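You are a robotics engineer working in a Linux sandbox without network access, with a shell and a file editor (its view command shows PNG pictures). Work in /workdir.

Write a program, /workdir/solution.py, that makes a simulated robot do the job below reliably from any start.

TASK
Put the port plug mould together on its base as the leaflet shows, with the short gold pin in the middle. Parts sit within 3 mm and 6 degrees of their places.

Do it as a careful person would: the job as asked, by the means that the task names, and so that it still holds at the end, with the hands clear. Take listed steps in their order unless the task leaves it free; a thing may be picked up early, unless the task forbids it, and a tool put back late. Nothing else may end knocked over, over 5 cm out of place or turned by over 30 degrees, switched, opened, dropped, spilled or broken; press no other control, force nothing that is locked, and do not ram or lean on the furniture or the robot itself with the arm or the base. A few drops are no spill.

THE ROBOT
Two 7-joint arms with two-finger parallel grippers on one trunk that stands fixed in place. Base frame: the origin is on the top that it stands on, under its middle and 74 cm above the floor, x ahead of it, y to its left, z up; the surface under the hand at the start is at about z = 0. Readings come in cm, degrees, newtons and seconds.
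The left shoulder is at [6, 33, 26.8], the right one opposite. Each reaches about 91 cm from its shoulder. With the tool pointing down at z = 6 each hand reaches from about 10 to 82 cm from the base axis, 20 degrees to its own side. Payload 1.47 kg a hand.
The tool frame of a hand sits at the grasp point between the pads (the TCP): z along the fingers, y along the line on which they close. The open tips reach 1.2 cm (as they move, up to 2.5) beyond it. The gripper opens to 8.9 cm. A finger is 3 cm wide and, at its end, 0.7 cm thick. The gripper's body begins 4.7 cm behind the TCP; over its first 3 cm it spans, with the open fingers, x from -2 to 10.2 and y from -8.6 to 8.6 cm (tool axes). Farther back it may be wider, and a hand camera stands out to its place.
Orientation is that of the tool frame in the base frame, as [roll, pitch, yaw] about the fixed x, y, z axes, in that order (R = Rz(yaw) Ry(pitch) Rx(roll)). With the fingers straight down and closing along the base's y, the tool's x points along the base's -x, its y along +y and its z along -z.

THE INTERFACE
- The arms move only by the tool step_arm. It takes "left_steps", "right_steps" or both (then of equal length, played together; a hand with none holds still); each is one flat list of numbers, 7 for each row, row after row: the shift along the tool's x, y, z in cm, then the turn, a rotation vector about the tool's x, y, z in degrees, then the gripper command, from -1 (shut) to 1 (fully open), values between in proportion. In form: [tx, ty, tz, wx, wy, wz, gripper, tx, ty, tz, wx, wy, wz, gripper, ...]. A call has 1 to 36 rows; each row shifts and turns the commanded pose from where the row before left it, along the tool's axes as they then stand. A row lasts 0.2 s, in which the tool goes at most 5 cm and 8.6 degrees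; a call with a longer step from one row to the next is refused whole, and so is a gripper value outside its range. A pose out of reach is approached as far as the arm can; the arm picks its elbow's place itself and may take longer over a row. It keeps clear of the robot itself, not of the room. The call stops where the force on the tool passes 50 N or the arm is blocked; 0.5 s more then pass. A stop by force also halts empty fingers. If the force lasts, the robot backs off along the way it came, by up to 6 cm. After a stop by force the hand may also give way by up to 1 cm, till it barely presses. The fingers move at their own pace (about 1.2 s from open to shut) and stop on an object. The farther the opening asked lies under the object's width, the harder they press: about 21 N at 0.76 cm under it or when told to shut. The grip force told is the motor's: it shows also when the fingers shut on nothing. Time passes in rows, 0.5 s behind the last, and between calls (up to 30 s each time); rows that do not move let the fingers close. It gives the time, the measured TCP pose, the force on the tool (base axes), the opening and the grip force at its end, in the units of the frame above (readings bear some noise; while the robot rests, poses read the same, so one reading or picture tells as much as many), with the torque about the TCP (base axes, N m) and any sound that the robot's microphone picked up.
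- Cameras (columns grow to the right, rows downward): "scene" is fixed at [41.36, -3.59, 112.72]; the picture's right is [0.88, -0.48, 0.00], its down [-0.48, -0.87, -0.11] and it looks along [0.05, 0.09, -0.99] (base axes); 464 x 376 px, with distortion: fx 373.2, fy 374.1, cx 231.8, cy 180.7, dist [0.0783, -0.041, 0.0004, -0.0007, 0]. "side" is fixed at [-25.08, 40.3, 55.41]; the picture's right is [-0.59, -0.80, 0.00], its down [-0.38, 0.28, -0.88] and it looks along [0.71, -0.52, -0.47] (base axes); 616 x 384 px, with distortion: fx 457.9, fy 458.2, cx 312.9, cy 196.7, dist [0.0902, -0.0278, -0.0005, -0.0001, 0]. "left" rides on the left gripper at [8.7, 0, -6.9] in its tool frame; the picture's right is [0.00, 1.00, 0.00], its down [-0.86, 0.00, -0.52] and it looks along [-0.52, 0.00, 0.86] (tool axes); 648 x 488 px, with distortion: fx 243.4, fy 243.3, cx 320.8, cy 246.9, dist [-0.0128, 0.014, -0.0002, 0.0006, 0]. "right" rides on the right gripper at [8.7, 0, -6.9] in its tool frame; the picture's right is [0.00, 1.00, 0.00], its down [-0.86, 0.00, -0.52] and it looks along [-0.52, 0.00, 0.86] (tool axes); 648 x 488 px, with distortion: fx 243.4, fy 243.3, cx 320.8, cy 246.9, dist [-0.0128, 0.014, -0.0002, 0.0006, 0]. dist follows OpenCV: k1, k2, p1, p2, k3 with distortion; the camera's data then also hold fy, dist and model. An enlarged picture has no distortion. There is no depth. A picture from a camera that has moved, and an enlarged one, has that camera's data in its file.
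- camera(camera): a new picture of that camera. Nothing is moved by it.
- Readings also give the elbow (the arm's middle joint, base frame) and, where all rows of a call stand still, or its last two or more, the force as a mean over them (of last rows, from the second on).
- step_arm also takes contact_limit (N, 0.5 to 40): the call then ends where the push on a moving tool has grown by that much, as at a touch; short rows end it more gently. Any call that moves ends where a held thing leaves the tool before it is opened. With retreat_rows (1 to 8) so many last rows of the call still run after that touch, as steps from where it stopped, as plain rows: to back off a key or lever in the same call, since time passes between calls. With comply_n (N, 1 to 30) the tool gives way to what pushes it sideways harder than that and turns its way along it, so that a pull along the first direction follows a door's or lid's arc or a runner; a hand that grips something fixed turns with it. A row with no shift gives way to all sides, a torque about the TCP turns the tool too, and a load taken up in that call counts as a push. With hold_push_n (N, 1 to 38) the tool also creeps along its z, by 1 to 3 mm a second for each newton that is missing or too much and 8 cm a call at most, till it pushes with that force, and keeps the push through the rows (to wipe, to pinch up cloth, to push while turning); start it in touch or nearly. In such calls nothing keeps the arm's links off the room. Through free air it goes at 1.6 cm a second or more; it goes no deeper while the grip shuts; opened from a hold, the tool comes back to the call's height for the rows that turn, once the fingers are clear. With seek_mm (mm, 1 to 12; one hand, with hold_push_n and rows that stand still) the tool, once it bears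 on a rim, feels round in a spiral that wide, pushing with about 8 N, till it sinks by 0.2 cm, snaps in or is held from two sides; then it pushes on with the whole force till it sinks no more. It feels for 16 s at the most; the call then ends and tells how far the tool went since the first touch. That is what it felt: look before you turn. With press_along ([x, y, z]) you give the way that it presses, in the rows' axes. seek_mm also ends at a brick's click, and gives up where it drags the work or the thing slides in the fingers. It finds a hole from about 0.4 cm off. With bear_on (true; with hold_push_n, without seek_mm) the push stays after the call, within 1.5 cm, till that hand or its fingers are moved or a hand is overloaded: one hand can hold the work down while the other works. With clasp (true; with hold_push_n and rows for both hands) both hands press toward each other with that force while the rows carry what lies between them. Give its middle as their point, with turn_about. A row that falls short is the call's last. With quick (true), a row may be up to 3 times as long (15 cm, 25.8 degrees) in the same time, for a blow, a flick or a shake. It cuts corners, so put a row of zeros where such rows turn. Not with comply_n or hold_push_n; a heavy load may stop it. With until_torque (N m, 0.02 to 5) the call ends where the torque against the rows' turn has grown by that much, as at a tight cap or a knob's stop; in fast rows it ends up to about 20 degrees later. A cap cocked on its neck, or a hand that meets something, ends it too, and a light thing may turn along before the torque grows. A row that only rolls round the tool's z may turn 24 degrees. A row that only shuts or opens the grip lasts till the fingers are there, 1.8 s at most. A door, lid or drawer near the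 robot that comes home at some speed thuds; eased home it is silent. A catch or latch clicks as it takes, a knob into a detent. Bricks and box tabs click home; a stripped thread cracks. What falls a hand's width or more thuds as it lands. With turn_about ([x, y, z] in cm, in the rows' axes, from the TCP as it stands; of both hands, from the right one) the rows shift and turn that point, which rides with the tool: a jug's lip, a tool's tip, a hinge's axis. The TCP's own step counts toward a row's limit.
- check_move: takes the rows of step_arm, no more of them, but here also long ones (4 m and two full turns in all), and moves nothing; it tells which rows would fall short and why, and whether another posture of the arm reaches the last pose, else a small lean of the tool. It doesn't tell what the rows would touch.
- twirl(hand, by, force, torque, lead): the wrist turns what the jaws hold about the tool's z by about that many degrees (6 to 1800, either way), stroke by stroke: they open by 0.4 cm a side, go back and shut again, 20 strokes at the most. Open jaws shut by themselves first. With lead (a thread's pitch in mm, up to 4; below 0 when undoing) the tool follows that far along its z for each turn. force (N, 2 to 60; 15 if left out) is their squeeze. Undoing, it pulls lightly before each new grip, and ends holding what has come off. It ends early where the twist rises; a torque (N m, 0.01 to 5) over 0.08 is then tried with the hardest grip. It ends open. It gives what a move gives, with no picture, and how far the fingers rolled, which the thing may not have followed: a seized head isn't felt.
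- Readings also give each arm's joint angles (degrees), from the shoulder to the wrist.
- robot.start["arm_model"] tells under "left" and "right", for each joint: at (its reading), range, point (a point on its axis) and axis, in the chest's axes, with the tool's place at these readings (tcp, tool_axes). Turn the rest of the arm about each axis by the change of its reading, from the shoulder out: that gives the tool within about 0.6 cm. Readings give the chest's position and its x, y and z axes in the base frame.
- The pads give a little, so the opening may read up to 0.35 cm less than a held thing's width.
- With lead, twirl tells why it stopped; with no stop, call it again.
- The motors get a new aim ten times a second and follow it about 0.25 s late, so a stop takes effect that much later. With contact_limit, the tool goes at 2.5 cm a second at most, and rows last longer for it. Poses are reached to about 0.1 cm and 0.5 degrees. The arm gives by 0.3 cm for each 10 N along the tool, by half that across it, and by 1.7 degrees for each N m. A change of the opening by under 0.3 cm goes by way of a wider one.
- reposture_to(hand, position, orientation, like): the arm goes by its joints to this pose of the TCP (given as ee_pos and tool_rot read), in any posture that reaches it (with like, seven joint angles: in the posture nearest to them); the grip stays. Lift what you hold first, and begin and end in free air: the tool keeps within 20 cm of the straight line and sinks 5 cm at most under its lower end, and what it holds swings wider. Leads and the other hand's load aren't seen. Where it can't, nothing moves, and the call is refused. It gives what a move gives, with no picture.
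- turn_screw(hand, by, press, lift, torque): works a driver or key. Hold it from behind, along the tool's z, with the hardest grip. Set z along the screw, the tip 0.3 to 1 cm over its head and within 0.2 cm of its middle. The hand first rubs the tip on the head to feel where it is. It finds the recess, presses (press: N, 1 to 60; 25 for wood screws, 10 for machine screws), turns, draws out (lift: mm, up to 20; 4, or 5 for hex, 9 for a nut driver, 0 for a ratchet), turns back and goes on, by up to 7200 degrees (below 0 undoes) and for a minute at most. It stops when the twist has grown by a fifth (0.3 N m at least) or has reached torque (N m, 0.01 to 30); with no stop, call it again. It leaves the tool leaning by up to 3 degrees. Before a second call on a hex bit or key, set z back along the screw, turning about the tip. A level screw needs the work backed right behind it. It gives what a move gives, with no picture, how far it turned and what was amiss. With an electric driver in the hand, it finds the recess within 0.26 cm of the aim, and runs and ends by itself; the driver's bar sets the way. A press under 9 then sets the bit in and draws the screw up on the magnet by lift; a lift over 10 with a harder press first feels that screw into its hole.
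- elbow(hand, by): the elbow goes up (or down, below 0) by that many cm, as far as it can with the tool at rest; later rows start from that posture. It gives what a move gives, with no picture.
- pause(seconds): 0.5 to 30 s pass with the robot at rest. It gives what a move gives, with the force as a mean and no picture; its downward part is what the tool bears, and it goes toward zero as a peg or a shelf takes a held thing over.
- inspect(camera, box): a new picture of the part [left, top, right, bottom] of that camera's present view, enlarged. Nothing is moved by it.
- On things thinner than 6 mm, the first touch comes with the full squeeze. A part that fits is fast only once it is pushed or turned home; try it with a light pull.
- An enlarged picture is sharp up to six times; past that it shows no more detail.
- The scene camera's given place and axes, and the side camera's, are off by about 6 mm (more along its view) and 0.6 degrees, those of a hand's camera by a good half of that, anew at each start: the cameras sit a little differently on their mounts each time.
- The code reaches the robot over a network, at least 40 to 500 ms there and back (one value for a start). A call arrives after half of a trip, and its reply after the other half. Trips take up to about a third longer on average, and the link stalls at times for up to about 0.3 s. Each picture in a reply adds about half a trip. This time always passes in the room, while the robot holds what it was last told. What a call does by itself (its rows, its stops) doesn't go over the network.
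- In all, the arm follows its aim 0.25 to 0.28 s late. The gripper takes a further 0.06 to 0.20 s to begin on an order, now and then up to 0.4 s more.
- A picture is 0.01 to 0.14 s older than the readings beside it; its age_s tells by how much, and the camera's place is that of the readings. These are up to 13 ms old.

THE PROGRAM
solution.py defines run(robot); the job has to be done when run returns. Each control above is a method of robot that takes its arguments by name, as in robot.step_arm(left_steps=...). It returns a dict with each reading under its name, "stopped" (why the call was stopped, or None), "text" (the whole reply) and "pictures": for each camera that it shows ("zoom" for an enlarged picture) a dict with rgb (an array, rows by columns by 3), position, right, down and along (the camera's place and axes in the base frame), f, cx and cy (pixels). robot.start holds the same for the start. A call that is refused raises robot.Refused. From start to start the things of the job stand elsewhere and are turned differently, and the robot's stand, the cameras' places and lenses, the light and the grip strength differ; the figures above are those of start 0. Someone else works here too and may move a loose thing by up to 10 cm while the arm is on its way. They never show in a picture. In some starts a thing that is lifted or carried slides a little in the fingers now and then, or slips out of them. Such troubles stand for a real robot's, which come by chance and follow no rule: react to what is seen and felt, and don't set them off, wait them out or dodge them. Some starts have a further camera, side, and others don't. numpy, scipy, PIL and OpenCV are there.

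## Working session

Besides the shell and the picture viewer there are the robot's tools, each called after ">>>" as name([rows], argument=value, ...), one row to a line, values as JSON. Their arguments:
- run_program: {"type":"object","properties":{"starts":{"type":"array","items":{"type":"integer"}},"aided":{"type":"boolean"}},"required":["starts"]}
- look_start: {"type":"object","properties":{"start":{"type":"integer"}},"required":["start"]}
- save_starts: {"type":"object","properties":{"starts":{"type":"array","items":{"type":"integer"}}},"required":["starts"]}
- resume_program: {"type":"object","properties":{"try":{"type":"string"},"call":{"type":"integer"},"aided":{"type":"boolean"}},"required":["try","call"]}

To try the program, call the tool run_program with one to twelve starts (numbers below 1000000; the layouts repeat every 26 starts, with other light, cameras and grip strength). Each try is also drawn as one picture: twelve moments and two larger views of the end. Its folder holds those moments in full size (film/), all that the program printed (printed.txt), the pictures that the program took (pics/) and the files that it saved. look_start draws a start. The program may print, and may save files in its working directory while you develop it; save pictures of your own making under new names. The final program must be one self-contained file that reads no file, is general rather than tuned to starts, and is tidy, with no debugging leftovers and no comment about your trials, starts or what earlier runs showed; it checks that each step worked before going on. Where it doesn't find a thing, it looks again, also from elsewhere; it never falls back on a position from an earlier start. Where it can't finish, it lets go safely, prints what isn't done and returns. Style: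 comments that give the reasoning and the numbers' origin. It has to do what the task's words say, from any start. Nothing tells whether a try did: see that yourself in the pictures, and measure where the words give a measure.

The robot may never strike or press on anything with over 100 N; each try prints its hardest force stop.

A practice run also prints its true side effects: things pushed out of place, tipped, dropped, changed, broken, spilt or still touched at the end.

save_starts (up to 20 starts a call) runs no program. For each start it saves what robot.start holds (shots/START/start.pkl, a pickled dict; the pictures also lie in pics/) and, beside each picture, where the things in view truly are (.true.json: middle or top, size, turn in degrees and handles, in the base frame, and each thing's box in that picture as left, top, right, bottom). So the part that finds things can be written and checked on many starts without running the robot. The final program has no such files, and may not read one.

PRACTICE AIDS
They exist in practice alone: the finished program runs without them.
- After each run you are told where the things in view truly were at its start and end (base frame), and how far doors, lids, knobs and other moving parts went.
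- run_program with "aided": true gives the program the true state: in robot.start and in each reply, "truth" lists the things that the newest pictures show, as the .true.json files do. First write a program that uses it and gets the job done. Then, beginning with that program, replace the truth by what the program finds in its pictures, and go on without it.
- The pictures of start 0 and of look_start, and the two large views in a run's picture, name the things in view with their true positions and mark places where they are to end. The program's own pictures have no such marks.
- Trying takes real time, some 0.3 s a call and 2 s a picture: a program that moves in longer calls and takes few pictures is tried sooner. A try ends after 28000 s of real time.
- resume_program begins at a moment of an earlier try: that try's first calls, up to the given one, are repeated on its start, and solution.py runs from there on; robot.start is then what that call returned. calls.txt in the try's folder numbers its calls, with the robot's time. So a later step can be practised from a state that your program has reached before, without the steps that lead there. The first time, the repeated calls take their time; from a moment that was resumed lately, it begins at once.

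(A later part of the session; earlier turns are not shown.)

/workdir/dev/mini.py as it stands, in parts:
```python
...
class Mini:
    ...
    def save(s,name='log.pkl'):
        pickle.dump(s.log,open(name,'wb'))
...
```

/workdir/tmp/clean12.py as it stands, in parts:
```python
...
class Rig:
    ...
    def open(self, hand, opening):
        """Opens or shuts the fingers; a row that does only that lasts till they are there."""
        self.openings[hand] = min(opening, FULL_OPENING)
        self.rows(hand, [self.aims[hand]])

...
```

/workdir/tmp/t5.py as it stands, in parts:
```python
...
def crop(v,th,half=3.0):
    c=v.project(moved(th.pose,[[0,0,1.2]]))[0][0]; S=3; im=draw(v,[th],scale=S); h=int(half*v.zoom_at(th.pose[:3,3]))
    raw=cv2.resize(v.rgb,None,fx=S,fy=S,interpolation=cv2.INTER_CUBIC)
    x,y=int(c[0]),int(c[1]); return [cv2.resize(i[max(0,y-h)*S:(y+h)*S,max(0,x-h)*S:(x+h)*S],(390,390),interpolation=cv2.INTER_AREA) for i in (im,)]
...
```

View /workdir/tmp/a.png

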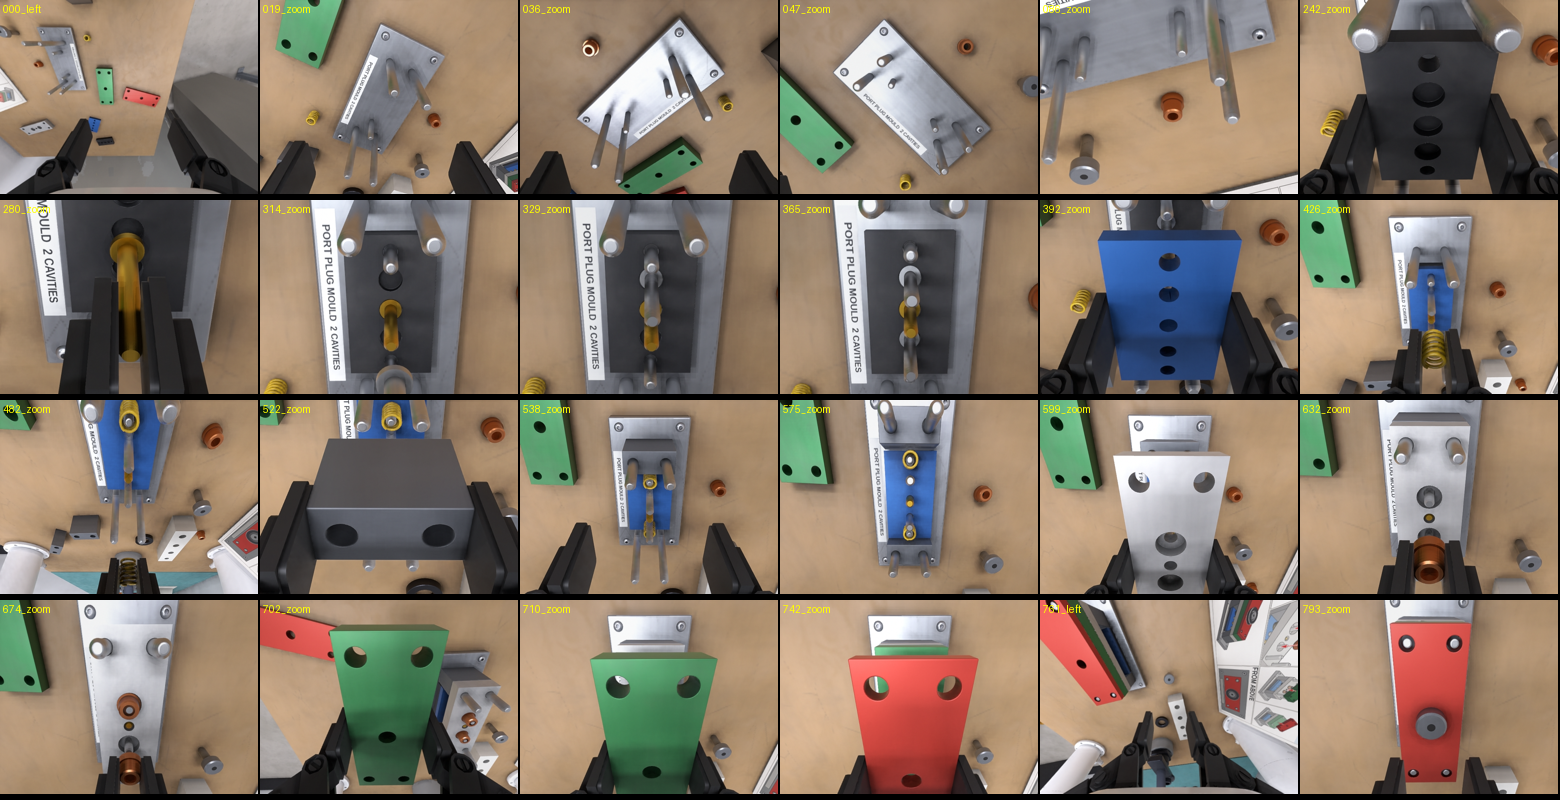

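```bash
cd /workdir && cat > tmp/t81.py <<'EOF'
import sys, glob, json, os
import numpy as np
from PIL import Image, ImageDraw
def views(run, base):
    rows=[]
    for j in sorted(glob.glob(run+'/pics/*.json'), key=lambda s:int(os.path.basename(s).split('_')[0])):
        if 'true' in j or 'zoom' not in j: continue
        d=json.load(open(j))
        p=np.array(d['position']); a=np.array(d['along']); r=np.array(d['right']); dn=np.array(d['down'])
        q=np.array([*base,6.])-p
        z=q@a
        if z<3 or z>45: continue
        f=d['f']
        im=Image.open(j[:-5]+'.png').convert('RGB')
        u=d['cx']+f*(q@r)/z; v=d['cy']+f*(q@dn)/z
        if 0.2*im.width<u<0.8*im.width and 0.2*im.height<v<0.8*im.height:
            R=f*4.5/z
            c=np.asarray(im.crop((int(u-R),int(v-R),int(u+R),int(v+R))).resize((120,120))).astype(float)
            r_,g_,b_=c[...,0],c[...,1],c[...,2]
            blue=((b_>1.4*r_)&(b_>70)).mean()
            yellow=((r_>2*b_)&(g_>0.7*r_)&(r_>90)).mean()
            copper=((r_>2.0*b_)&(g_<0.62*r_)&(g_>0.3*r_)&(g_>1.25*b_)&(r_>70)).mean()
            green=((g_>1.25*r_)&(g_>1.15*b_)).mean()
            rows.append((j,im.crop((int(u-1.6*R),int(v-1.6*R),int(u+1.6*R),int(v+1.6*R))),blue,yellow,copper,green))
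    return rows
T=[('031_start2089',(39.5,.5)),('031_start2092',(49.5,.5)),('031_start2096',(34.7,14.1)),('032_start2100',(34.7,14.1)),('032_start2105',(49.5,.5))]
S=Image.new('RGB',(6*250,len(T)*250))
for k,(run,base) in enumerate(T):
    rows=views('runs/'+run,base)
    b=[i for i,r in enumerate(rows) if r[2]>0.06]
    last=b[-1]
    g=[i for i,r in enumerate(rows) if i>last and r[5]>0.08][0]
    pick=b[-3:]+[g-2,g-1,g]
    for m,i in enumerate(pick):
        im=rows[i][1].resize((248,248)); ImageDraw.Draw(im).text((3,3),run[-4:]+' '+os.path.basename(rows[i][0])[:-10],fill=(255,255,0))
        S.paste(im,(m*250,k*250))
S.save('tmp/a.png')
EOF
python3 tmp/t81.py
```

```text
(no output)
```

View /workdir/tmp/a.png

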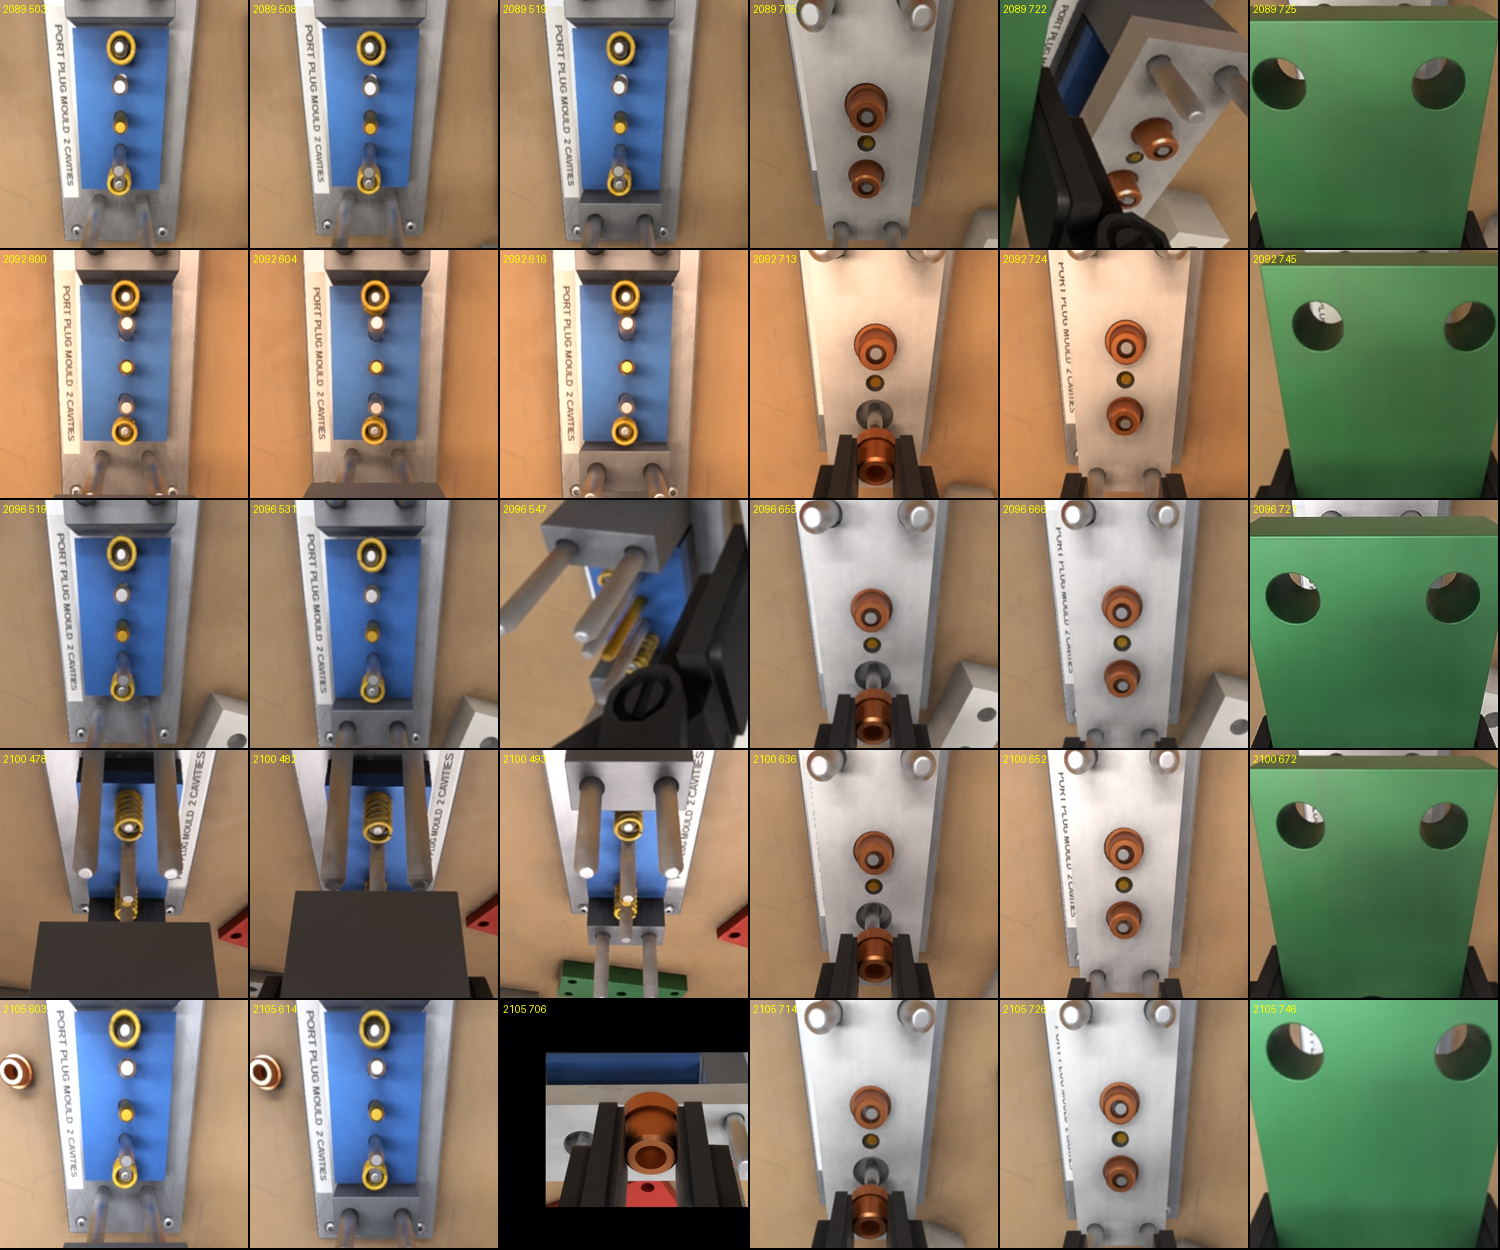

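```bash
cd /workdir && cat runs/031_start2088/printed.txt; grep -n "contact_limit\|limit=" src/*.py | head -30; sed -n 1,165p src/50_rig.py
```

```text
At the spring, looking again: stopped in row 9 (right hand): the force on the tool changed by as much as was asked; the commanded pose now lies on the row's line, as far along as the tool got
At the spring, looking again: stopped in row 8 (right hand): the force on the tool changed by as much as was asked; the commanded pose now lies on the row's line, as far along as the tool got
The mould is put together.
src/50_rig.py:106:            elif stop or short or set(options) - {"contact_limit"}:
src/70_hands.py:21:        stop = self.rig.line(self.hand, goal, contact_limit=TOUCH)
src/70_hands.py:115:        rig.line(hand, shift(z=-1) @ rig.aims[hand], pace=0.15, contact_limit=TOUCH)
src/70_hands.py:131:        rig.line(hand, shift(z=-1.2) @ rig.aims[hand], pace=0.15, contact_limit=TOUCH)
src/70_hands.py:191:            rig.line(hand, shift(z=height) @ aim, pace=pace, contact_limit=limit)


# ---------------------------------------------------------------------------
# The robot's controls, in terms of poses
# ---------------------------------------------------------------------------

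class Setback(Exception):
    """A step didn't work out; the job takes a fresh look and tries it again."""


class Stuck(Exception):
    """There is nothing more to try."""


class Rig:
    """The robot, with its latest readings, and the pose that each hand has last been told to take (its aim)."""

    def __init__(self, robot):
        self.robot, self.now = robot, robot.start
        self.chains = {hand: Chain(robot.start, hand) for hand in HANDS}
        self.aims = {hand: self.tool(hand) for hand in HANDS}
        self.samples = dict.fromkeys(HANDS, 1)    # how many readings the aim is known from
        self.rested = robot.start    # the last reply that came from a pause
        self.openings = dict.fromkeys(HANDS, FULL_OPENING)
        self.screens = [Thing(MAST)]    # fixed things that stand in the cameras' way
        self.mounts = {camera: np.eye(4) for camera in robot.start["pictures"]}
        self.first = {camera: View(picture, np.eye(4), self._blockers(camera))
                      for camera, picture in robot.start["pictures"].items()}
        self.lenses = {hand: inverse(self.tool(hand)) @ self.first[hand].told for hand in HANDS}

    def tool(self, hand):
        return frame(Rotation.from_euler("xyz", self.now[hand + "_tool_rot"], degrees=True).as_matrix(),
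                     self.now[hand + "_ee_pos"])

    def posture(self, hand):
        return np.array(self.now[hand + "_joint angles"], float)

    def width(self, hand):
        return float(np.clip(self.now[hand + "_gripper_width"], 0, FULL_OPENING))

    def body(self, hand, shape=gripper):
        """The arm and its hand as things."""
        chain = self.chains[hand]
        balls = np.column_stack([chain.balls(self.posture(hand)[None])[0], chain.radii])
        return [Thing(Shape(balls=balls)), Thing(shape(self.width(hand)), self.tool(hand))]

    def _blockers(self, camera):
        return self.screens + [thing for hand in HANDS
                               for thing in self.body(hand, fingers_and_nose if hand == camera else gripper)]

    def look(self, camera, points=None):
        """A new picture: the whole view, or one enlarged round these points (None if they are out of sight)."""
        first = self.first[camera]
        if self.now is not self.rested:
            self.rest()
        # A picture's own data put a hand's camera up to 1.5 mm from where the readings do. The arm is
        # commanded by the readings, so those are what count.
        told = self.tool(camera) @ self.lenses[camera] if camera in HANDS else first.told
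        if points is None:
            picture = self.robot.camera(camera=camera)["pictures"][camera]
        else:
            local = moved(inverse(told @ self.mounts[camera]), points)
            pixels = first.f * local[:, :2] / np.maximum(local[:, 2:], 1) + first.centre
            if not ((local[:, 2] > 1) & (pixels > 0).all(1) & (pixels < first.size).all(1)).any():
                return None
            low, high = np.clip([pixels.min(0), pixels.max(0)], 0, first.size)
            # Pictures are sharp up to six times.
            size = first.size * np.clip(((high - low + 12) / first.size).max(), 1 / 6, 0.98)
            corner = np.clip((low + high - size) / 2, 0, first.size - size)
            box = [int(n) for n in (*corner, *(corner + size))]
            picture = self.robot.inspect(camera=camera, box=box)["pictures"]["zoom"]
        return View(picture, self.mounts[camera], self._blockers(camera), first.wood[:2], told)

    def look_at(self, camera, *things, border=1.0):
        corners = np.vstack([moved(thing.pose, thing.shape.corners()) for thing in things])
        return self.look(camera, (corners[:, None] + grid([-border, border], [-border, border], [0])).reshape(-1, 3))

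    def rest(self):
        """Lets the arm settle, and takes new readings."""
        self.now = self.rested = self.robot.pause(seconds=0.5)

    def felt(self, hand):
        """The force on the resting hand, as a mean over half a second."""
        self.rest()
        return np.array(self.now[hand + "_force"], float)

    def rows(self, hand, poses, **options):
        """Takes the aim through these poses, one to a row. Gives why the arm stopped, or None."""
        command = 2 * self.openings[hand] / FULL_OPENING - 1
        for at in range(0, len(poses), 36):
            way, numbers = [self.aims[hand], *poses[at:at + 36]], []
            for before, after in zip(way, way[1:]):
                step = inverse(before) @ after
                numbers += [*step[:3, 3], *twist(step), command]
            try:
                self.now = self.robot.step_arm(**{hand + "_steps": [float(n) for n in numbers]}, **options)
            except self.robot.Refused as refusal:
                return str(refusal)
            tool, stop = self.tool(hand), self.now["stopped"]
            short = length(way[-1][:3, 3] - tool[:3, 3]) > 0.6
            if "on the row's line" in self.now["text"]:
                # After a touch the aim stays on the way, as far along as the tool got.
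                fine = [a + (b - a) * share for a, b in zip(way, way[1:]) for share in np.linspace(0, 1, 21)]
                nearest = min(fine, key=lambda pose: length(pose[:3, 3] - tool[:3, 3]))
                self.aims[hand] = frame(Rotation.from_matrix(nearest[:3, :3]).as_matrix(), nearest[:3, 3])
            elif stop or short or set(options) - {"contact_limit"}:
                self.aims[hand], self.samples[hand] = tool, 0
            else:
                self.aims[hand] = way[-1]
            if stop or short:
                return stop or "the hand fell short"
        return None

    def line(self, hand, goal, pace=2.5, **options):
        """Moves straight to the goal, at about pace cm a row; a fast move sets off and ends gently."""
        start = self.aims[hand]
        way = np.append(goal[:3, 3] - start[:3, 3], np.radians(twist(goal @ inverse(start))))
        count = math.ceil(max(length(way[:3]) / pace, math.degrees(length(way[3:])) / 6, 1))
        steps = [0.3, 0.6] + [1] * (count - 1) + [0.6, 0.3] if count > 1 and pace > 1 else [1] * count
        shares = np.cumsum(steps) / np.sum(steps)
        return self.rows(hand, [nudged(start, way * share, start[:3, 3]) for share in shares], **options)

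    def sample(self, hand):
        """Learns from the free hand's pose where its aim is.

        The joints go in steps, which put the hand some 0.5 mm off its aim at random; so one reading counts in part.
        """
        self.samples[hand] = min(self.samples[hand] + 1, 5)
        tool, aim = self.tool(hand), self.aims[hand]
        error = np.append((tool - aim)[:3, 3], np.radians(twist(tool @ inverse(aim))))
        self.aims[hand] = nudged(aim, error / self.samples[hand], aim[:3, 3])

    def open(self, hand, opening):
        """Opens or shuts the fingers; a row that does only that lasts till they are there."""
        self.openings[hand] = min(opening, FULL_OPENING)
        self.rows(hand, [self.aims[hand]])

    def swing(self, hand, goal, pieces=1):
        """A straight joint move, cut into pieces that reposture_to takes as they are. Gives why it stopped, or None."""
        chain, start = self.chains[hand], self.posture(hand)
        for count in range(pieces, pieces + 8):
            places = chain.tools(np.linspace(start, goal, 8 * count + 1))[:, :3, 3]
            arcs = [places[8 * i:8 * i + 9] for i in range(count)]
            # It picks another way if the tool would stray 20 cm from the line or sink 5 cm under its lower end.
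            if all(length(arc - np.linspace(arc[0], arc[-1], 9)).max() < 12
                   and arc[:, 2].min() > arc[::8, 2].min() - 3 for arc in arcs):
                break
        for posture in np.linspace(start, goal, count + 1)[1:]:
            tool = chain.tools(posture[None])[0]
            try:
                self.now = self.robot.reposture_to(
                    hand=hand, position=tool[:3, 3].tolist(), like=posture.tolist(),
                    orientation=Rotation.from_matrix(tool[:3, :3]).as_euler("xyz", degrees=True).tolist())
            except self.robot.Refused as refusal:
                if count < 8:
                    return self.swing(hand, goal, min(3 * count, 8))
                chain.refuse(posture)
                return str(refusal)
            if self.now["stopped"]:
                self.aims[hand], self.samples[hand] = self.tool(hand), 0
                return self.now["stopped"]
            self.aims[hand], self.samples[hand] = tool, 3
            if length(np.subtract(*chain.balls(np.array([posture, self.posture(hand)]))))[chain.link_of > 2].max() > 5:
                return f"the {hand} arm has taken another posture"
        return None
```

View /workdir/runs/031_start2088/film.png

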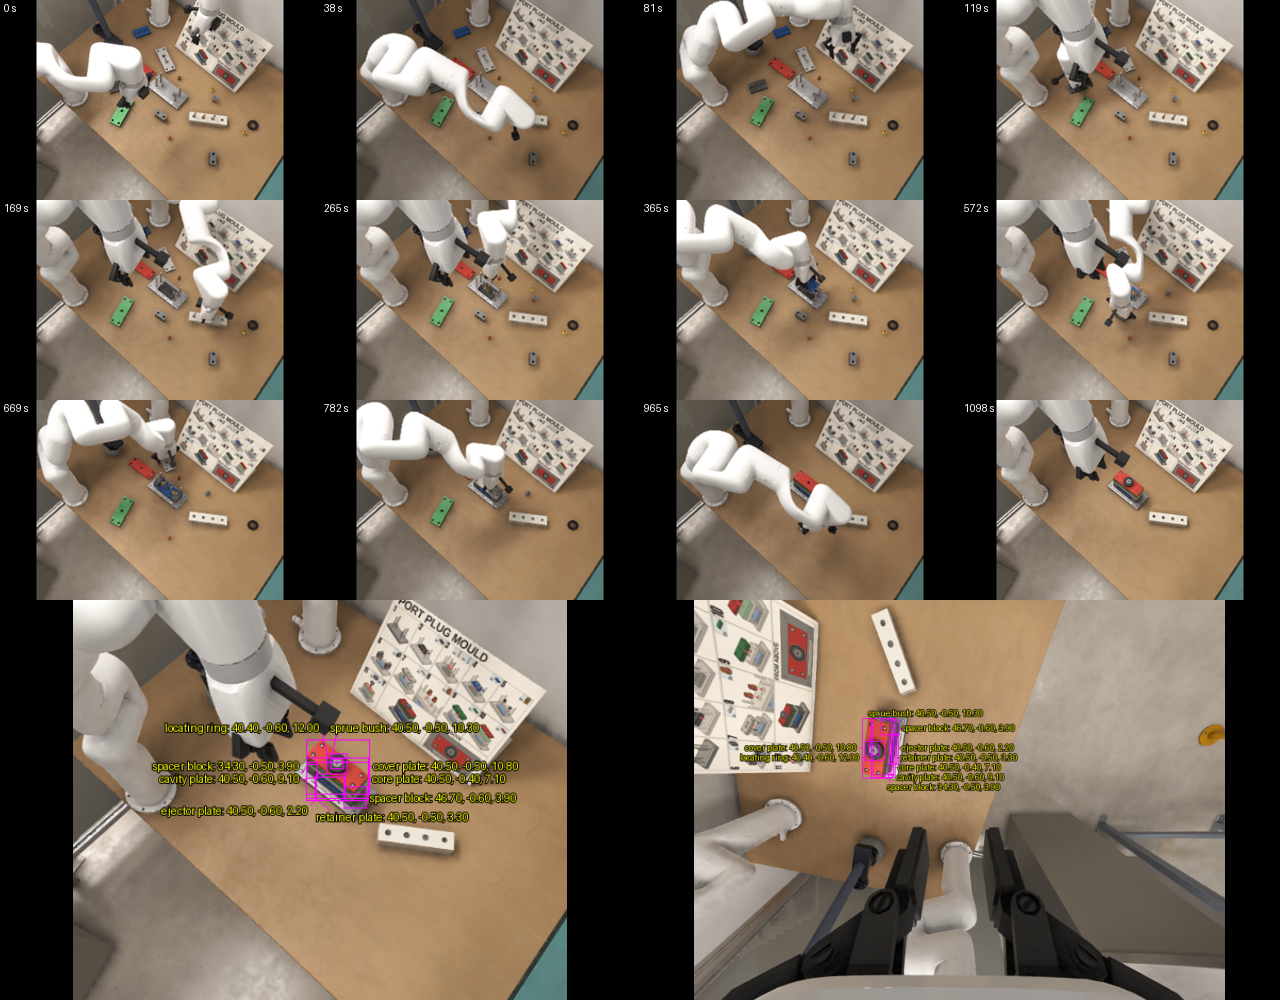

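```bash
cd /workdir && cat src/70_hands.py src/80_job.py
```

```text
# ---------------------------------------------------------------------------
# Handling: taking a part up, setting it down, drawing it along, and seating it
# ---------------------------------------------------------------------------

TOUCH = 4                # N: well over the force readings' noise of about 1 N
# Where to try a part that has landed on a rim. The bores leave 0.5 mm all round, and the hand scatters by as much.
TAPS = [moved(turn("z", 137.5 * n), (0.04 * math.sqrt(n), 0, 0)) for n in range(14)]


class Handler(Planner):
    """Carries out the planner's moves, and checks each by feel and by sight."""

    def __init__(self, robot):
        super().__init__(robot)
        self.below = None    # while the hand is down on a visit: that visit, and the tool pose at its end

    def move(self, goal):
        """A move through what should be free air, which ends at a touch."""
        stop = self.rig.line(self.hand, goal, contact_limit=TOUCH)
        if stop:
            self.touches += [self.rig.tool(self.hand)] * (self.held is None)
            raise Setback(stop)
        self.rig.sample(self.hand)

    def back_out(self):
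        """Leaves a visit by the way that was checked for it."""
        if self.below:
            (visit, end), self.below = self.below, None
            rig, hand = self.rig, self.hand
            rise = end[2, 3] + visit.knee[2] - rig.aims[hand][2, 3]
            stop = rise > 0.1 and rig.line(hand, shift(*visit.knee * rise / visit.knee[2]) @ rig.aims[hand], pace=0.5)
            if not stop and rise > -0.5 and length((rig.aims[hand] - shift(*visit.knee) @ end)[:2, 3]) > 1:
                stop = rig.line(hand, shift(*visit.knee) @ end)
            stop = stop or rig.line(hand, shift(*visit.high) @ end)
            if stop:
                self.below = visit, end
                raise Setback(stop)

    def come_down(self, part, visit):
        """Brings the open hand to the knee over a loose part, looking again on the way. Gives the tool pose below."""
        rig, hand = self.rig, visit.hand
        # The visit's pose may be one of the part's twins, or a spot on its top.
        twin = inverse(part.resting()) @ visit.pose
        self.park(HANDS[hand == "left"])
        rig.open(hand, visit.opening)
        self.travel(hand, visit.posture)
        self.check_round(hand, part.middle)
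        for at_knee in (False, True):
            if part not in self.loose or self.refit(hand, part) is False:
                raise Setback(f"the {part.kind.name} is not where it was")
            self.below = visit, visit.hold.tool(part.pose @ twin)
            if not at_knee:
                self.move(shift(*visit.knee) @ self.below[1])
        return self.below[1]

    def take(self, part, visit):
        """Takes a loose part up to carrying height."""
        rig, hand = self.rig, visit.hand
        end = self.come_down(part, visit)
        try:
            self.move(end)
        except Setback:
            # The fingers may have shifted it, or it doesn't lie as was thought.
            self.lose(part)
            raise
        self.forget(part)
        part.pose = end @ visit.hold.pose
        view = rig.look_at(hand, part)
        found = fit(part, [view], freedom(xy=0.1, yaw=0.5), self.things())
        self.held, self.hold = part, Hold(part.kind, inverse(rig.tool(hand)) @ found.pose, visit.hold.width)
        # The pads bring the part to their middle.
        self.hold.pose[1, 3] -= moved(self.hold.pose, part.kind.middle)[1]
        rig.open(hand, 0)
        self.check_grip()
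        self.below = visit, rig.aims[hand]
        self.back_out()
        self.see_held()

    def check_grip(self):
        # The opening may read up to 0.35 cm less than a held part's width.
        if self.held and abs(self.rig.width(self.hand) - self.hold.width) > 0.4:
            raise Setback(f"the {self.held.kind.name} is not in the fingers")

    def see_held(self):
        """Measures how the part sits in the fingers."""
        self.check_grip()
        rig, part, hold = self.rig, self.held, self.hold
        view = rig.look_at(self.hand, Thing(part.shape, rig.tool(self.hand) @ hold.pose))
        tool = rig.tool(self.hand)
        part.pose = tool @ hold.pose
        found = fit_held(part, view, tool, self.things(part))
        part.pose, hold.pose = found.pose, inverse(tool) @ found.pose

    def let_go(self, opening):
        """Opens the fingers and leaves the visit."""
        self.held.pose = self.rig.tool(self.hand) @ self.hold.pose
        self.held = None
        self.rig.open(self.hand, opening)
        self.below = self.below[0], self.rig.tool(self.hand)
        self.back_out()

    def set_down(self, visit):
        """Sets the held part on the table."""
        rig, hand, part = self.rig, self.hand, self.held
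        self.travel(hand, visit.posture)
        self.see_held()
        self.check_round(hand, visit.pose[:3, 3])
        self.below = visit, self.hold.tool(visit.pose)
        self.move(shift(*visit.knee) @ self.below[1])
        self.see_held()
        self.move(shift(z=0.5) @ self.hold.tool(visit.pose))
        # The table takes the part's weight first, so a light push shows that it is down.
        rig.line(hand, shift(z=-1) @ rig.aims[hand], pace=0.15, contact_limit=TOUCH)
        self.check_grip()
        self.let_go(visit.opening)
        rest = part.kind.rests[Part(part.kind, visit.pose).rest]
        part.pose, part.foot = flat(*part.middle[:2], yaw_of(part.pose @ inverse(rest))) @ rest, 0.0
        self.loose.append(part)
        # On its side it may have rolled.
        if not part.rest:
            self.refit(hand, part)
        elif not self.inspect(part):
            self.lose(part)

    def drag(self, part, visit, way):
        """Presses on a part and draws it along. The finger tips hold much better than the table, at 0.35."""
        rig, hand = self.rig, visit.hand
        self.move(self.come_down(part, visit))
        rig.line(hand, shift(z=-1.2) @ rig.aims[hand], pace=0.15, contact_limit=TOUCH)
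        start, down = rig.tool(hand), (-rig.aims[hand][2, :3]).tolist()
        # 7 N is several times any part's weight, yet light enough for a plate to slide without tipping.
        rig.line(hand, shift(*way) @ rig.aims[hand], pace=0.4, hold_push_n=7, press_along=down)
        part.pose = shift(*(rig.tool(hand) - start)[:2, 3]) @ part.pose
        # The push has left the arm's own aim under the hand, and only a free hand shows where it is.
        rig.line(hand, shift(z=1.2) @ rig.aims[hand], pace=0.5)
        rig.sample(hand)
        self.back_out()
        if part.fallen:
            self.lose(part)
        elif self.refit(hand, part) is False:
            self.spot_parts(hand)

    def host_of(self, step):
        return next(part for part in [self.base] + self.placed if part.kind is step.host)

    def see_mould(self, host):
        """Measures the base and the host anew, since each posture has its own small error. Gives the picture."""
        view = self.rig.look_at(self.hand, host)
        for thing in dict.fromkeys((self.base, host)) if view else ():
            found = fit(thing, [view], freedom(xy=0.1, z=0.03, yaw=0.3), self.things(thing))
            if found.share > 0.6 and found.count > 20:
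                if thing is self.base:
                    self.rebase(found.pose)
                thing.pose = found.pose
        return view

    def line_up(self, step, visit):
        """The tool pose that has the held part on its seat, from new pictures of both."""
        host = self.host_of(step)
        self.see_held()
        self.see_mould(host)
        seat = moved(host.pose, (step.x, 0, step.foot - host.foot))
        # The visit says which way round; the planned ways are multiples of 30 degrees.
        yaw = yaw_of(host.pose) + 30 * round(yaw_of(inverse(self.table) @ visit.pose) / 30)
        end = self.hold.tool(flat(*seat[:2], yaw, seat[2]))
        self.below = visit, end
        return end

    def seat(self, step, visit):
        """Lines the held part up over its seat, from high up and again from nearby, and sets it there."""
        planned = moved(self.hold.tool(visit.pose), (0, 0, -10))
        self.travel(self.hand, visit.posture)
        for rise in (1.2, 0.3):
            end = self.line_up(step, visit)
            # A part that has only slid down leaves the hand more room; one that has swung shifts the hand's body.
            if length((moved(end, (0, 0, -10)) - planned)[:2]) > 0.6:
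                raise Setback(f"the {step.kind.name} has swung, so the hand's way must be checked again")
            self.move(shift(z=step.entry - step.foot + rise) @ end)
        self.push_home(step, visit, end)
        self.let_go(visit.opening)

    def push_home(self, step, visit, end):
        """Lowers the part till it bears on its seat. Where it catches, it is lifted a little and tried again."""
        rig, hand = self.rig, self.hand
        tare, depth, is_pin = rig.felt(hand), step.entry - step.foot, step.kind in PINS

        def lower(aim, height, pace, limit):
            """Gives how high over its seat the part stays, and the aim that a push from the side asks for, if any."""
            rig.line(hand, shift(z=height) @ aim, pace=pace, contact_limit=limit)
            push = (rig.felt(hand) - tare)[:2]
            self.check_grip()
            off = (rig.tool(hand) - end)[:3, 3]
            return off[2], [shift(*off[:2] + 0.04 * push / length(push)) @ end] if length(push) > 1.5 else []

        # At the entry it may meet a rim or a loose pin's tip, so the push is light.
        aim = end
        for tap in TAPS:
            left, asked = lower(aim, max(depth - 0.5, -0.25), 0.2, TOUCH if is_pin else 7)
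            # It is in once it is lower than the arm's error in height could explain.
            if left < depth - 0.22:
                break
            if is_pin and 0 < left - depth < 0.3:
                self.correct_depth(left - depth)
            rig.line(hand, shift(z=0.3) @ rig.aims[hand])
            end = self.line_up(step, visit)
            aim = next(iter(asked), shift(*tap) @ end)
            rig.line(hand, shift(z=depth + 0.3) @ aim)
        else:
            raise Setback(f"the {step.kind.name} doesn't go in")
        # A pin's head is home by now. Other parts only rub from here on, or catch 0.8 cm or more over their seats.
        aim = next(iter(asked), aim)
        for tap in TAPS[1:9]:
            if is_pin:
                return
            left, asked = lower(aim, -0.25, 0.5, 12)
            if left < 0.35:
                return
            rig.line(hand, shift(z=0.3) @ rig.aims[hand])
            aim = next(iter(asked), shift(*tap) @ end)
            rig.line(hand, shift(z=left + 0.3) @ aim)
        raise Setback(f"the {step.kind.name} doesn't go home")

    def correct_depth(self, lower):
        """Touch has shown the held part to hang lower than thought: it is that much farther along the line of sight."""
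        foot = self.hold.pose[:3, 3]
        sight = foot - (self.rig.lenses[self.hand] @ self.rig.mounts[self.hand])[:3, 3]
        self.hold.pose = shift(*sight * lower / -(sight @ self.hold.pose[:3, 2])) @ self.hold.pose

    def see_seated(self, step):
        """The part, if the hand's camera shows it on its seat."""
        host = self.host_of(step)
        view = self.see_mould(host)
        if view is None:
            return None
        part = Part(step.kind, host.pose @ shift(step.x, 0, step.foot - host.foot), step.foot)
        loose = freedom(xy=0.1, z=0.03 * step.kind.radius, yaw=0 if step.kind.round else 1)
        found = fit(part, [view], loose, self.things())
        # The task allows 3 mm.
        if found.share > 0.55 and length((found.pose - part.pose)[:3, 3]) < 0.25:
            return Part(step.kind, found.pose, step.foot)
        return None

    def find_seated(self, step):
        """The part, if it is on its seat as seen from where the hand is, or else from one of two sides."""
        seat, part = moved(self.table, (step.x, 0, step.foot)), self.see_seated(step)
        for headings in (range(-120, 0, 30), range(30, 121, 30)):
            if not part and self.aim_camera(self.hand, seat, 25, [(heading, 0) for heading in headings]):
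                part = self.see_seated(step)
        if not part:
            self.lost.setdefault(step.kind, seat)
        return part


# ---------------------------------------------------------------------------
# The job
# ---------------------------------------------------------------------------

class Job(Handler):
    """Goes through the leaflet's steps, one action at a time."""

    def __init__(self, robot):
        super().__init__(robot)
        self.released = None    # where a part has just left the fingers, unless it was set on the table
        self.tries = 0          # to seat the part from its present hold
        self.searches = 0       # for the next step's part, in vain

    def prepare(self):
        """Finds the fixed things, calibrates both hand cameras, and finds the parts."""
        self.find_room()
        # The arm farther from the wall has more room, so it comes last and stays for the survey.
        for hand in sorted(HANDS, key=lambda hand: -moved(inverse(self.table), self.rig.chains[hand].shoulder)[1]):
            self.calibrate(hand)
        self.survey()

    def advance(self):
        """Does the next thing that the job needs."""
        step = STEPS[len(self.placed)]
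        self.lost = {kind: place for kind, place in self.lost.items() if kind in self.missing()}
        if self.held:
            self.tries += 1
            visit = self.held.kind is step.kind and self.tries <= 3 and self.seat_visit(self.hand, step, self.hold)
            if not visit:
                return self.put_away()
            self.seat(step, visit)
            self.released = visit.pose[:3, 3]
        elif self.released is not None:
            self.review(step)
        elif self.lost:
            self.search(next(iter(self.lost)))
        elif not any(part.kind is step.kind for part in self.loose):
            self.searches += 1
            if self.searches > 1:
                raise Stuck(f"the {step.kind.name} is not to be found")
            self.search(step.kind)
        else:
            self.searches = 0
            self.fetch(step)

    def is_seated(self, part, step):
        """Whether a part is on this step's seat, well within the task's 3 mm and 6 degrees."""
        pose = inverse(self.table) @ part.pose
        square = lean_of(pose) < 2 and (part.kind.round or abs(wrapped(yaw_of(pose), 180)) < 2)
        return part.kind is step.kind and square and length(pose[:3, 3] - (step.x, 0, step.foot)) < 0.2

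    def fetch(self, step):
        """Makes the next move toward this step."""
        # The search for a part may have shown it on its seat after all.
        for part in self.loose:
            if self.is_seated(part, step):
                self.forget(part)
                return self.placed.append(Part(part.kind, self.table @ flat(step.x, 0, 0, step.foot), step.foot))
        move = self.choose(step)
        if move.way is not None:
            return self.drag(move.part, move.up, move.way)
        # A part that is bound for the table is not to be tried on its seat.
        self.tries = 3 * bool(move.down)
        self.take(move.part, move.up)
        if move.down:
            self.set_down(self.visit(self.hand, None, [move.down.pose], self.hold) or move.down)

    def put_away(self):
        """Sets the held part down, to be taken afresh."""
        for anyhow, rest in itertools.product((False, True), range(len(self.held.kind.rests))):
            visit = self.table_visit(self.hand, self.held, self.hold, rest, anyhow)
            if visit:
                return self.set_down(visit)
        raise Setback(f"no place to set the {self.held.kind.name} down")

    def review(self, step):
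        """After a part has left the fingers: finds out how far the mould really is."""
        near, self.released = length(self.released[:2] - self.table[:2, 3]) < 10, None
        part = near and step.kind in self.missing() and self.find_seated(step)
        if part:
            self.placed.append(part)
        # The pins stand loose till the retainer plate is on, so any of them may have been knocked over.
        if self.placed and self.placed[-1].kind in PINS:
            pins, self.placed = self.placed[1:], self.placed[:1]
            self.loose += pins
            for its_step, pin in zip(STEPS[1:], pins):
                self.forget(pin)
                pin = pin if pin is part else self.find_seated(its_step)
                # One that would stand in the way of a missing one must come out again.
                if pin:
                    (self.placed if its_step is STEPS[len(self.placed)] else self.loose).append(pin)

    def recover(self):
        """After a setback: takes note of a part that has left the fingers, and gets the hand clear."""
        self.rig.rest()
        try:
            self.check_grip()
        except Setback:
            self.released = self.lost[self.held.kind] = self.rig.tool(self.hand)[:3, 3]
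            self.held = None
            # Shut fingers might still catch on it.
            self.rig.open(self.hand, self.below[0].opening if self.below else FULL_OPENING)
        self.back_out()

    def assemble(self):
        """A step takes three to ten actions, a fall some more; it is given up when they bring no progress."""
        reasons, farthest = [], 0
        while len(self.placed) < len(STEPS):
            if len(self.placed) > farthest:
                reasons, farthest = [], len(self.placed)
                self.touches.clear()
            reasons.append(None)
            try:
                self.advance()
            except (Setback, ValueError) as setback:    # the latter where a picture shows too little to solve for
                reasons[-1] = str(setback)
                print(f"At the {STEPS[len(self.placed)].kind.name}, looking again: {setback}")
                for _ in range(2):
                    with contextlib.suppress(Setback):
                        self.recover()
                        break
            if len(reasons) > 70 or reasons[-1] and reasons.count(reasons[-1]) > 7:
                raise Stuck(reasons[-1] or "too many moves have come to nothing")

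    def finish(self):
        """Leaves the hands empty and clear."""
        with contextlib.suppress(Setback):
            self.recover()
        # A part that can't be set down stays in the fingers, which is safer than letting it fall.
        for _ in range(3):
            try:
                if self.held:
                    self.put_away()
            except Setback:
                with contextlib.suppress(Setback):
                    self.recover()
        for hand in HANDS:
            with contextlib.suppress(Setback):
                self.park(hand)


def run(robot):
    job = Job(robot)
    try:
        job.prepare()
        job.assemble()
    except Exception as reason:    # whatever it is, the hands have to end empty and clear
        print(f"Stopped: {reason}. Not fitted: {', '.join(step.kind.name for step in STEPS[len(job.placed):])}.")
    else:
        print("The mould is put together.")
    if job.hand:
        job.finish()
```

```bash
cd /workdir && awk '$2>355 && $2<580' runs/031_start2088/calls.txt | awk '{printf "%s:%s:%s  ", $1,$2,substr($4,1,4)}' | fold -w 200; echo; cat > tmp/t82.py <<'EOF'
import sys, glob, json, os
import numpy as np
from PIL import Image, ImageDraw
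run=sys.argv[1]; a,b=int(sys.argv[2]),int(sys.argv[3])
js=[j for j in sorted(glob.glob(run+'/pics/*.json'), key=lambda s:int(os.path.basename(s).split('_')[0])) if a<=int(os.path.basename(j).split('_')[0])<=b]
print(len(js))
S=Image.new('RGB',(7*222,((len(js)+6)//7)*170))
for k,j in enumerate(js):
    d=json.load(open(j)); im=Image.open(j[:-5]+'.png').convert('RGB'); im.thumbnail((220,168))
    ImageDraw.Draw(im).text((3,3),os.path.basename(j)[:-5]+' '+str([round(x) for x in d['position']]),fill=(255,255,0))
    S.paste(im,(k%7*222,k//7*170))
S.save('tmp/a.png')
EOF
ls runs/031_start2088/pics | grep png | tr '\n' ' ' | fold -w 200
```

```text
308:355.2:step  309:356.3:paus  310:356.4:insp  311:359.2:repo  312:360.1:repo  313:361.2:paus  314:361.3:insp  315:361.5:insp  316:364.1:step  317:365.3:paus  318:365.4:insp  319:365.6:insp  320:366.
8:step  321:367.9:paus  322:370.3:step  323:371.4:paus  324:374.6:step  325:375.7:paus  326:377.1:step  327:378.8:step  328:380.8:step  329:381.9:paus  330:382.0:insp  331:384.7:step  332:387.0:repo  
333:388.1:paus  334:388.2:came  335:388.4:insp  336:388.9:insp  337:394.9:step  338:396.0:paus  339:398.2:step  340:400.2:step  341:401.3:repo  342:402.4:paus  343:402.5:came  344:402.9:insp  345:403.
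2:insp  346:403.4:insp  347:403.6:insp  348:409.4:step  349:410.5:paus  350:412.8:step  351:415.1:repo  352:416.2:paus  353:416.3:came  354:416.7:insp  355:417.0:insp  356:417.3:insp  357:417.5:insp  
358:417.7:insp  359:418.0:insp  360:421.5:repo  361:422.6:paus  362:422.8:insp  363:425.6:repo  364:426.6:paus  365:426.8:insp  366:429.6:repo  367:430.7:paus  368:430.8:insp  369:432.3:repo  370:433.
4:paus  371:433.5:insp  372:442.5:repo  373:443.6:paus  374:443.7:insp  375:446.5:repo  376:447.6:paus  377:447.7:insp  378:450.5:repo  379:451.6:paus  380:451.7:insp  381:453.4:repo  382:454.5:paus  
383:454.6:insp  384:459.6:step  385:461.8:repo  386:462.9:paus  387:463.0:came  388:463.4:insp  389:463.8:insp  390:469.8:step  391:470.9:paus  392:471.0:insp  393:472.6:step  394:473.7:paus  395:473.
8:insp  396:475.3:step  397:477.7:step  398:480.2:step  399:481.3:paus  400:481.4:insp  401:484.6:repo  402:485.7:paus  403:485.8:insp  404:486.0:insp  405:489.8:step  406:490.9:paus  407:491.0:insp  
408:491.2:insp  409:492.3:step  410:493.4:paus  411:495.0:step  412:496.1:paus  413:497.5:step  414:498.6:paus  415:500.1:step  416:501.7:step  417:503.7:step  418:504.8:paus  419:504.9:insp  420:508.
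0:repo  421:509.3:step  422:512.8:repo  423:513.9:paus  424:514.0:came  425:514.4:insp  426:514.7:insp  427:520.1:step  428:521.2:paus  429:521.3:insp  430:523.5:step  431:524.6:paus  432:524.7:insp  
433:526.2:step  434:528.0:step  435:530.2:step  436:531.3:paus  437:531.5:insp  438:534.2:repo  439:536.5:repo  440:539.0:repo  441:540.1:paus  442:540.2:insp  443:540.6:insp  444:544.3:step  445:545.
4:paus  446:545.5:insp  447:546.4:insp  448:547.5:step  449:548.6:paus  450:550.0:step  451:551.1:paus  452:552.5:step  453:553.6:paus  454:555.1:step  455:557.1:step  456:559.1:step  457:560.2:paus  
458:560.3:insp  459:562.5:step  460:564.5:repo  461:565.6:paus  462:565.7:came  463:566.2:insp  464:571.8:step  465:572.9:paus  466:573.0:insp  467:574.8:step  468:575.9:paus  469:576.0:insp  470:577.
9:step  471:579.5:step  
000_left.png 000_right.png 000_scene.png 000_side.png 008_zoom.png 011_zoom.png 015_zoom.png 018_zoom.png 022_zoom.png 025_zoom.png 031_zoom.png 035_zoom.png 038_zoom.png 042_zoom.png 045_zoom.png 049
_zoom.png 053_right.png 054_zoom.png 055_zoom.png 056_zoom.png 057_zoom.png 058_zoom.png 059_zoom.png 060_zoom.png 061_zoom.png 062_zoom.png 063_zoom.png 064_zoom.png 065_zoom.png 066_zoom.png 068_zoo
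m.png 069_zoom.png 070_zoom.png 071_zoom.png 072_zoom.png 073_zoom.png 074_zoom.png 075_zoom.png 076_zoom.png 077_zoom.png 078_zoom.png 079_zoom.png 080_zoom.png 082_zoom.png 083_zoom.png 084_zoom.png
 085_zoom.png 086_zoom.png 087_zoom.png 088_zoom.png 089_zoom.png 090_zoom.png 094_right.png 095_zoom.png 096_zoom.png 097_zoom.png 098_zoom.png 099_zoom.png 100_zoom.png 101_zoom.png 102_zoom.png 103
_zoom.png 104_zoom.png 106_zoom.png 107_zoom.png 108_zoom.png 109_zoom.png 110_zoom.png 111_zoom.png 112_zoom.png 113_zoom.png 114_zoom.png 115_zoom.png 116_zoom.png 117_zoom.png 118_zoom.png 119_zoom
.png 121_zoom.png 122_zoom.png 126_right.png 127_zoom.png 128_zoom.png 129_zoom.png 130_zoom.png 131_zoom.png 132_zoom.png 133_zoom.png 134_zoom.png 135_zoom.png 148_left.png 149_zoom.png 150_zoom.png
 151_zoom.png 152_zoom.png 153_zoom.png 154_zoom.png 155_zoom.png 160_left.png 161_zoom.png 165_zoom.png 168_zoom.png 174_zoom.png 178_zoom.png 179_zoom.png 182_zoom.png 183_zoom.png 196_zoom.png 201_
left.png 202_zoom.png 203_zoom.png 206_zoom.png 210_zoom.png 215_zoom.png 219_zoom.png 220_zoom.png 223_zoom.png 224_zoom.png 234_zoom.png 239_left.png 240_zoom.png 243_zoom.png 247_zoom.png 252_zoom.
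png 255_zoom.png 256_zoom.png 260_zoom.png 261_zoom.png 271_zoom.png 272_zoom.png 276_left.png 277_zoom.png 281_zoom.png 284_zoom.png 289_zoom.png 293_zoom.png 294_zoom.png 297_zoom.png 298_zoom.png 3
08_zoom.png 309_zoom.png 310_zoom.png 315_left.png 316_zoom.png 319_zoom.png 329_zoom.png 336_right.png 337_zoom.png 340_zoom.png 344_zoom.png 349_zoom.png 353_zoom.png 354_zoom.png 357_zoom.png 359_z
oom.png 370_zoom.png 375_right.png 376_zoom.png 377_zoom.png 384_right.png 385_zoom.png 386_zoom.png 387_zoom.png 388_zoom.png 395_right.png 396_zoom.png 397_zoom.png 398_zoom.png 399_zoom.png 400_zoo
m.png 401_zoom.png 404_zoom.png 407_zoom.png 410_zoom.png 414_zoom.png 417_zoom.png 420_zoom.png 423_zoom.png 426_zoom.png 431_right.png 432_zoom.png 433_zoom.png 436_zoom.png 439_zoom.png 444_zoom.pn
g 448_zoom.png 449_zoom.png 452_zoom.png 453_zoom.png 464_zoom.png 470_left.png 471_zoom.png 472_zoom.png 475_zoom.png 478_zoom.png 483_zoom.png 490_zoom.png 491_zoom.png 494_zoom.png 495_zoom.png 506
_zoom.png 510_left.png 511_zoom.png 515_zoom.png 518_zoom.png 523_zoom.png 526_zoom.png 527_zoom.png 530_zoom.png 531_zoom.png 543_zoom.png 548_right.png 549_zoom.png 552_zoom.png 555_zoom.png 560_zoo
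m.png 564_zoom.png 565_zoom.png 568_zoom.png 569_zoom.png 580_zoom.png 584_right.png 585_zoom.png 588_zoom.png 592_zoom.png 597_zoom.png 600_zoom.png 601_zoom.png 604_zoom.png 605_zoom.png 616_zoom.pn
g 621_right.png 622_zoom.png 623_zoom.png 626_zoom.png 629_zoom.png 634_zoom.png 637_zoom.png 638_zoom.png 641_zoom.png 642_zoom.png 654_zoom.png 658_right.png 659_zoom.png 660_zoom.png 663_zoom.png 6
66_zoom.png 671_zoom.png 674_zoom.png 675_zoom.png 678_zoom.png 679_zoom.png 691_zoom.png 698_left.png 699_zoom.png 702_zoom.png 705_zoom.png 710_zoom.png 713_zoom.png 714_zoom.png 717_zoom.png 718_zo
om.png 730_zoom.png 734_left.png 735_zoom.png 738_zoom.png 741_zoom.png 746_zoom.png 749_zoom.png 750_zoom.png 753_zoom.png 754_zoom.png 766_zoom.png 771_right.png 772_zoom.png 775_zoom.png 778_zoom.p
ng 783_zoom.png 793_zoom.png 794_right.png 797_zoom.png 808_zoom.png 811_zoom.png 814_zoom.png 817_zoom.png 821_right.png 822_zoom.png 824_zoom.png 827_zoom.png 830_zoom.png 835_zoom.png 839_zoom.png 
840_right.png 843_zoom.png 850_zoom.png 854_right.png 855_zoom.png 859_zoom.png 862_zoom.png 867_zoom.png 870_zoom.png 871_zoom.png 874_zoom.png 875_zoom.png 886_zoom.png 891_left.png 892_zoom.png 895
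_zoom.png 898_zoom.png 904_zoom.png 907_zoom.png 908_zoom.png 911_zoom.png 912_zoom.png 923_zoom.png 
```

```bash
cd /workdir && cat > solution.py <<'EOF'
def run(robot):
    print(robot.start["text"])
    print(robot.pause(seconds=1.0)["text"])
    for camera in ("scene", "side", "right", "left"):
        try:
            robot.camera(camera=camera)
        except Exception as e:
            print(camera, e)
EOF
```

```text
(no output)
```

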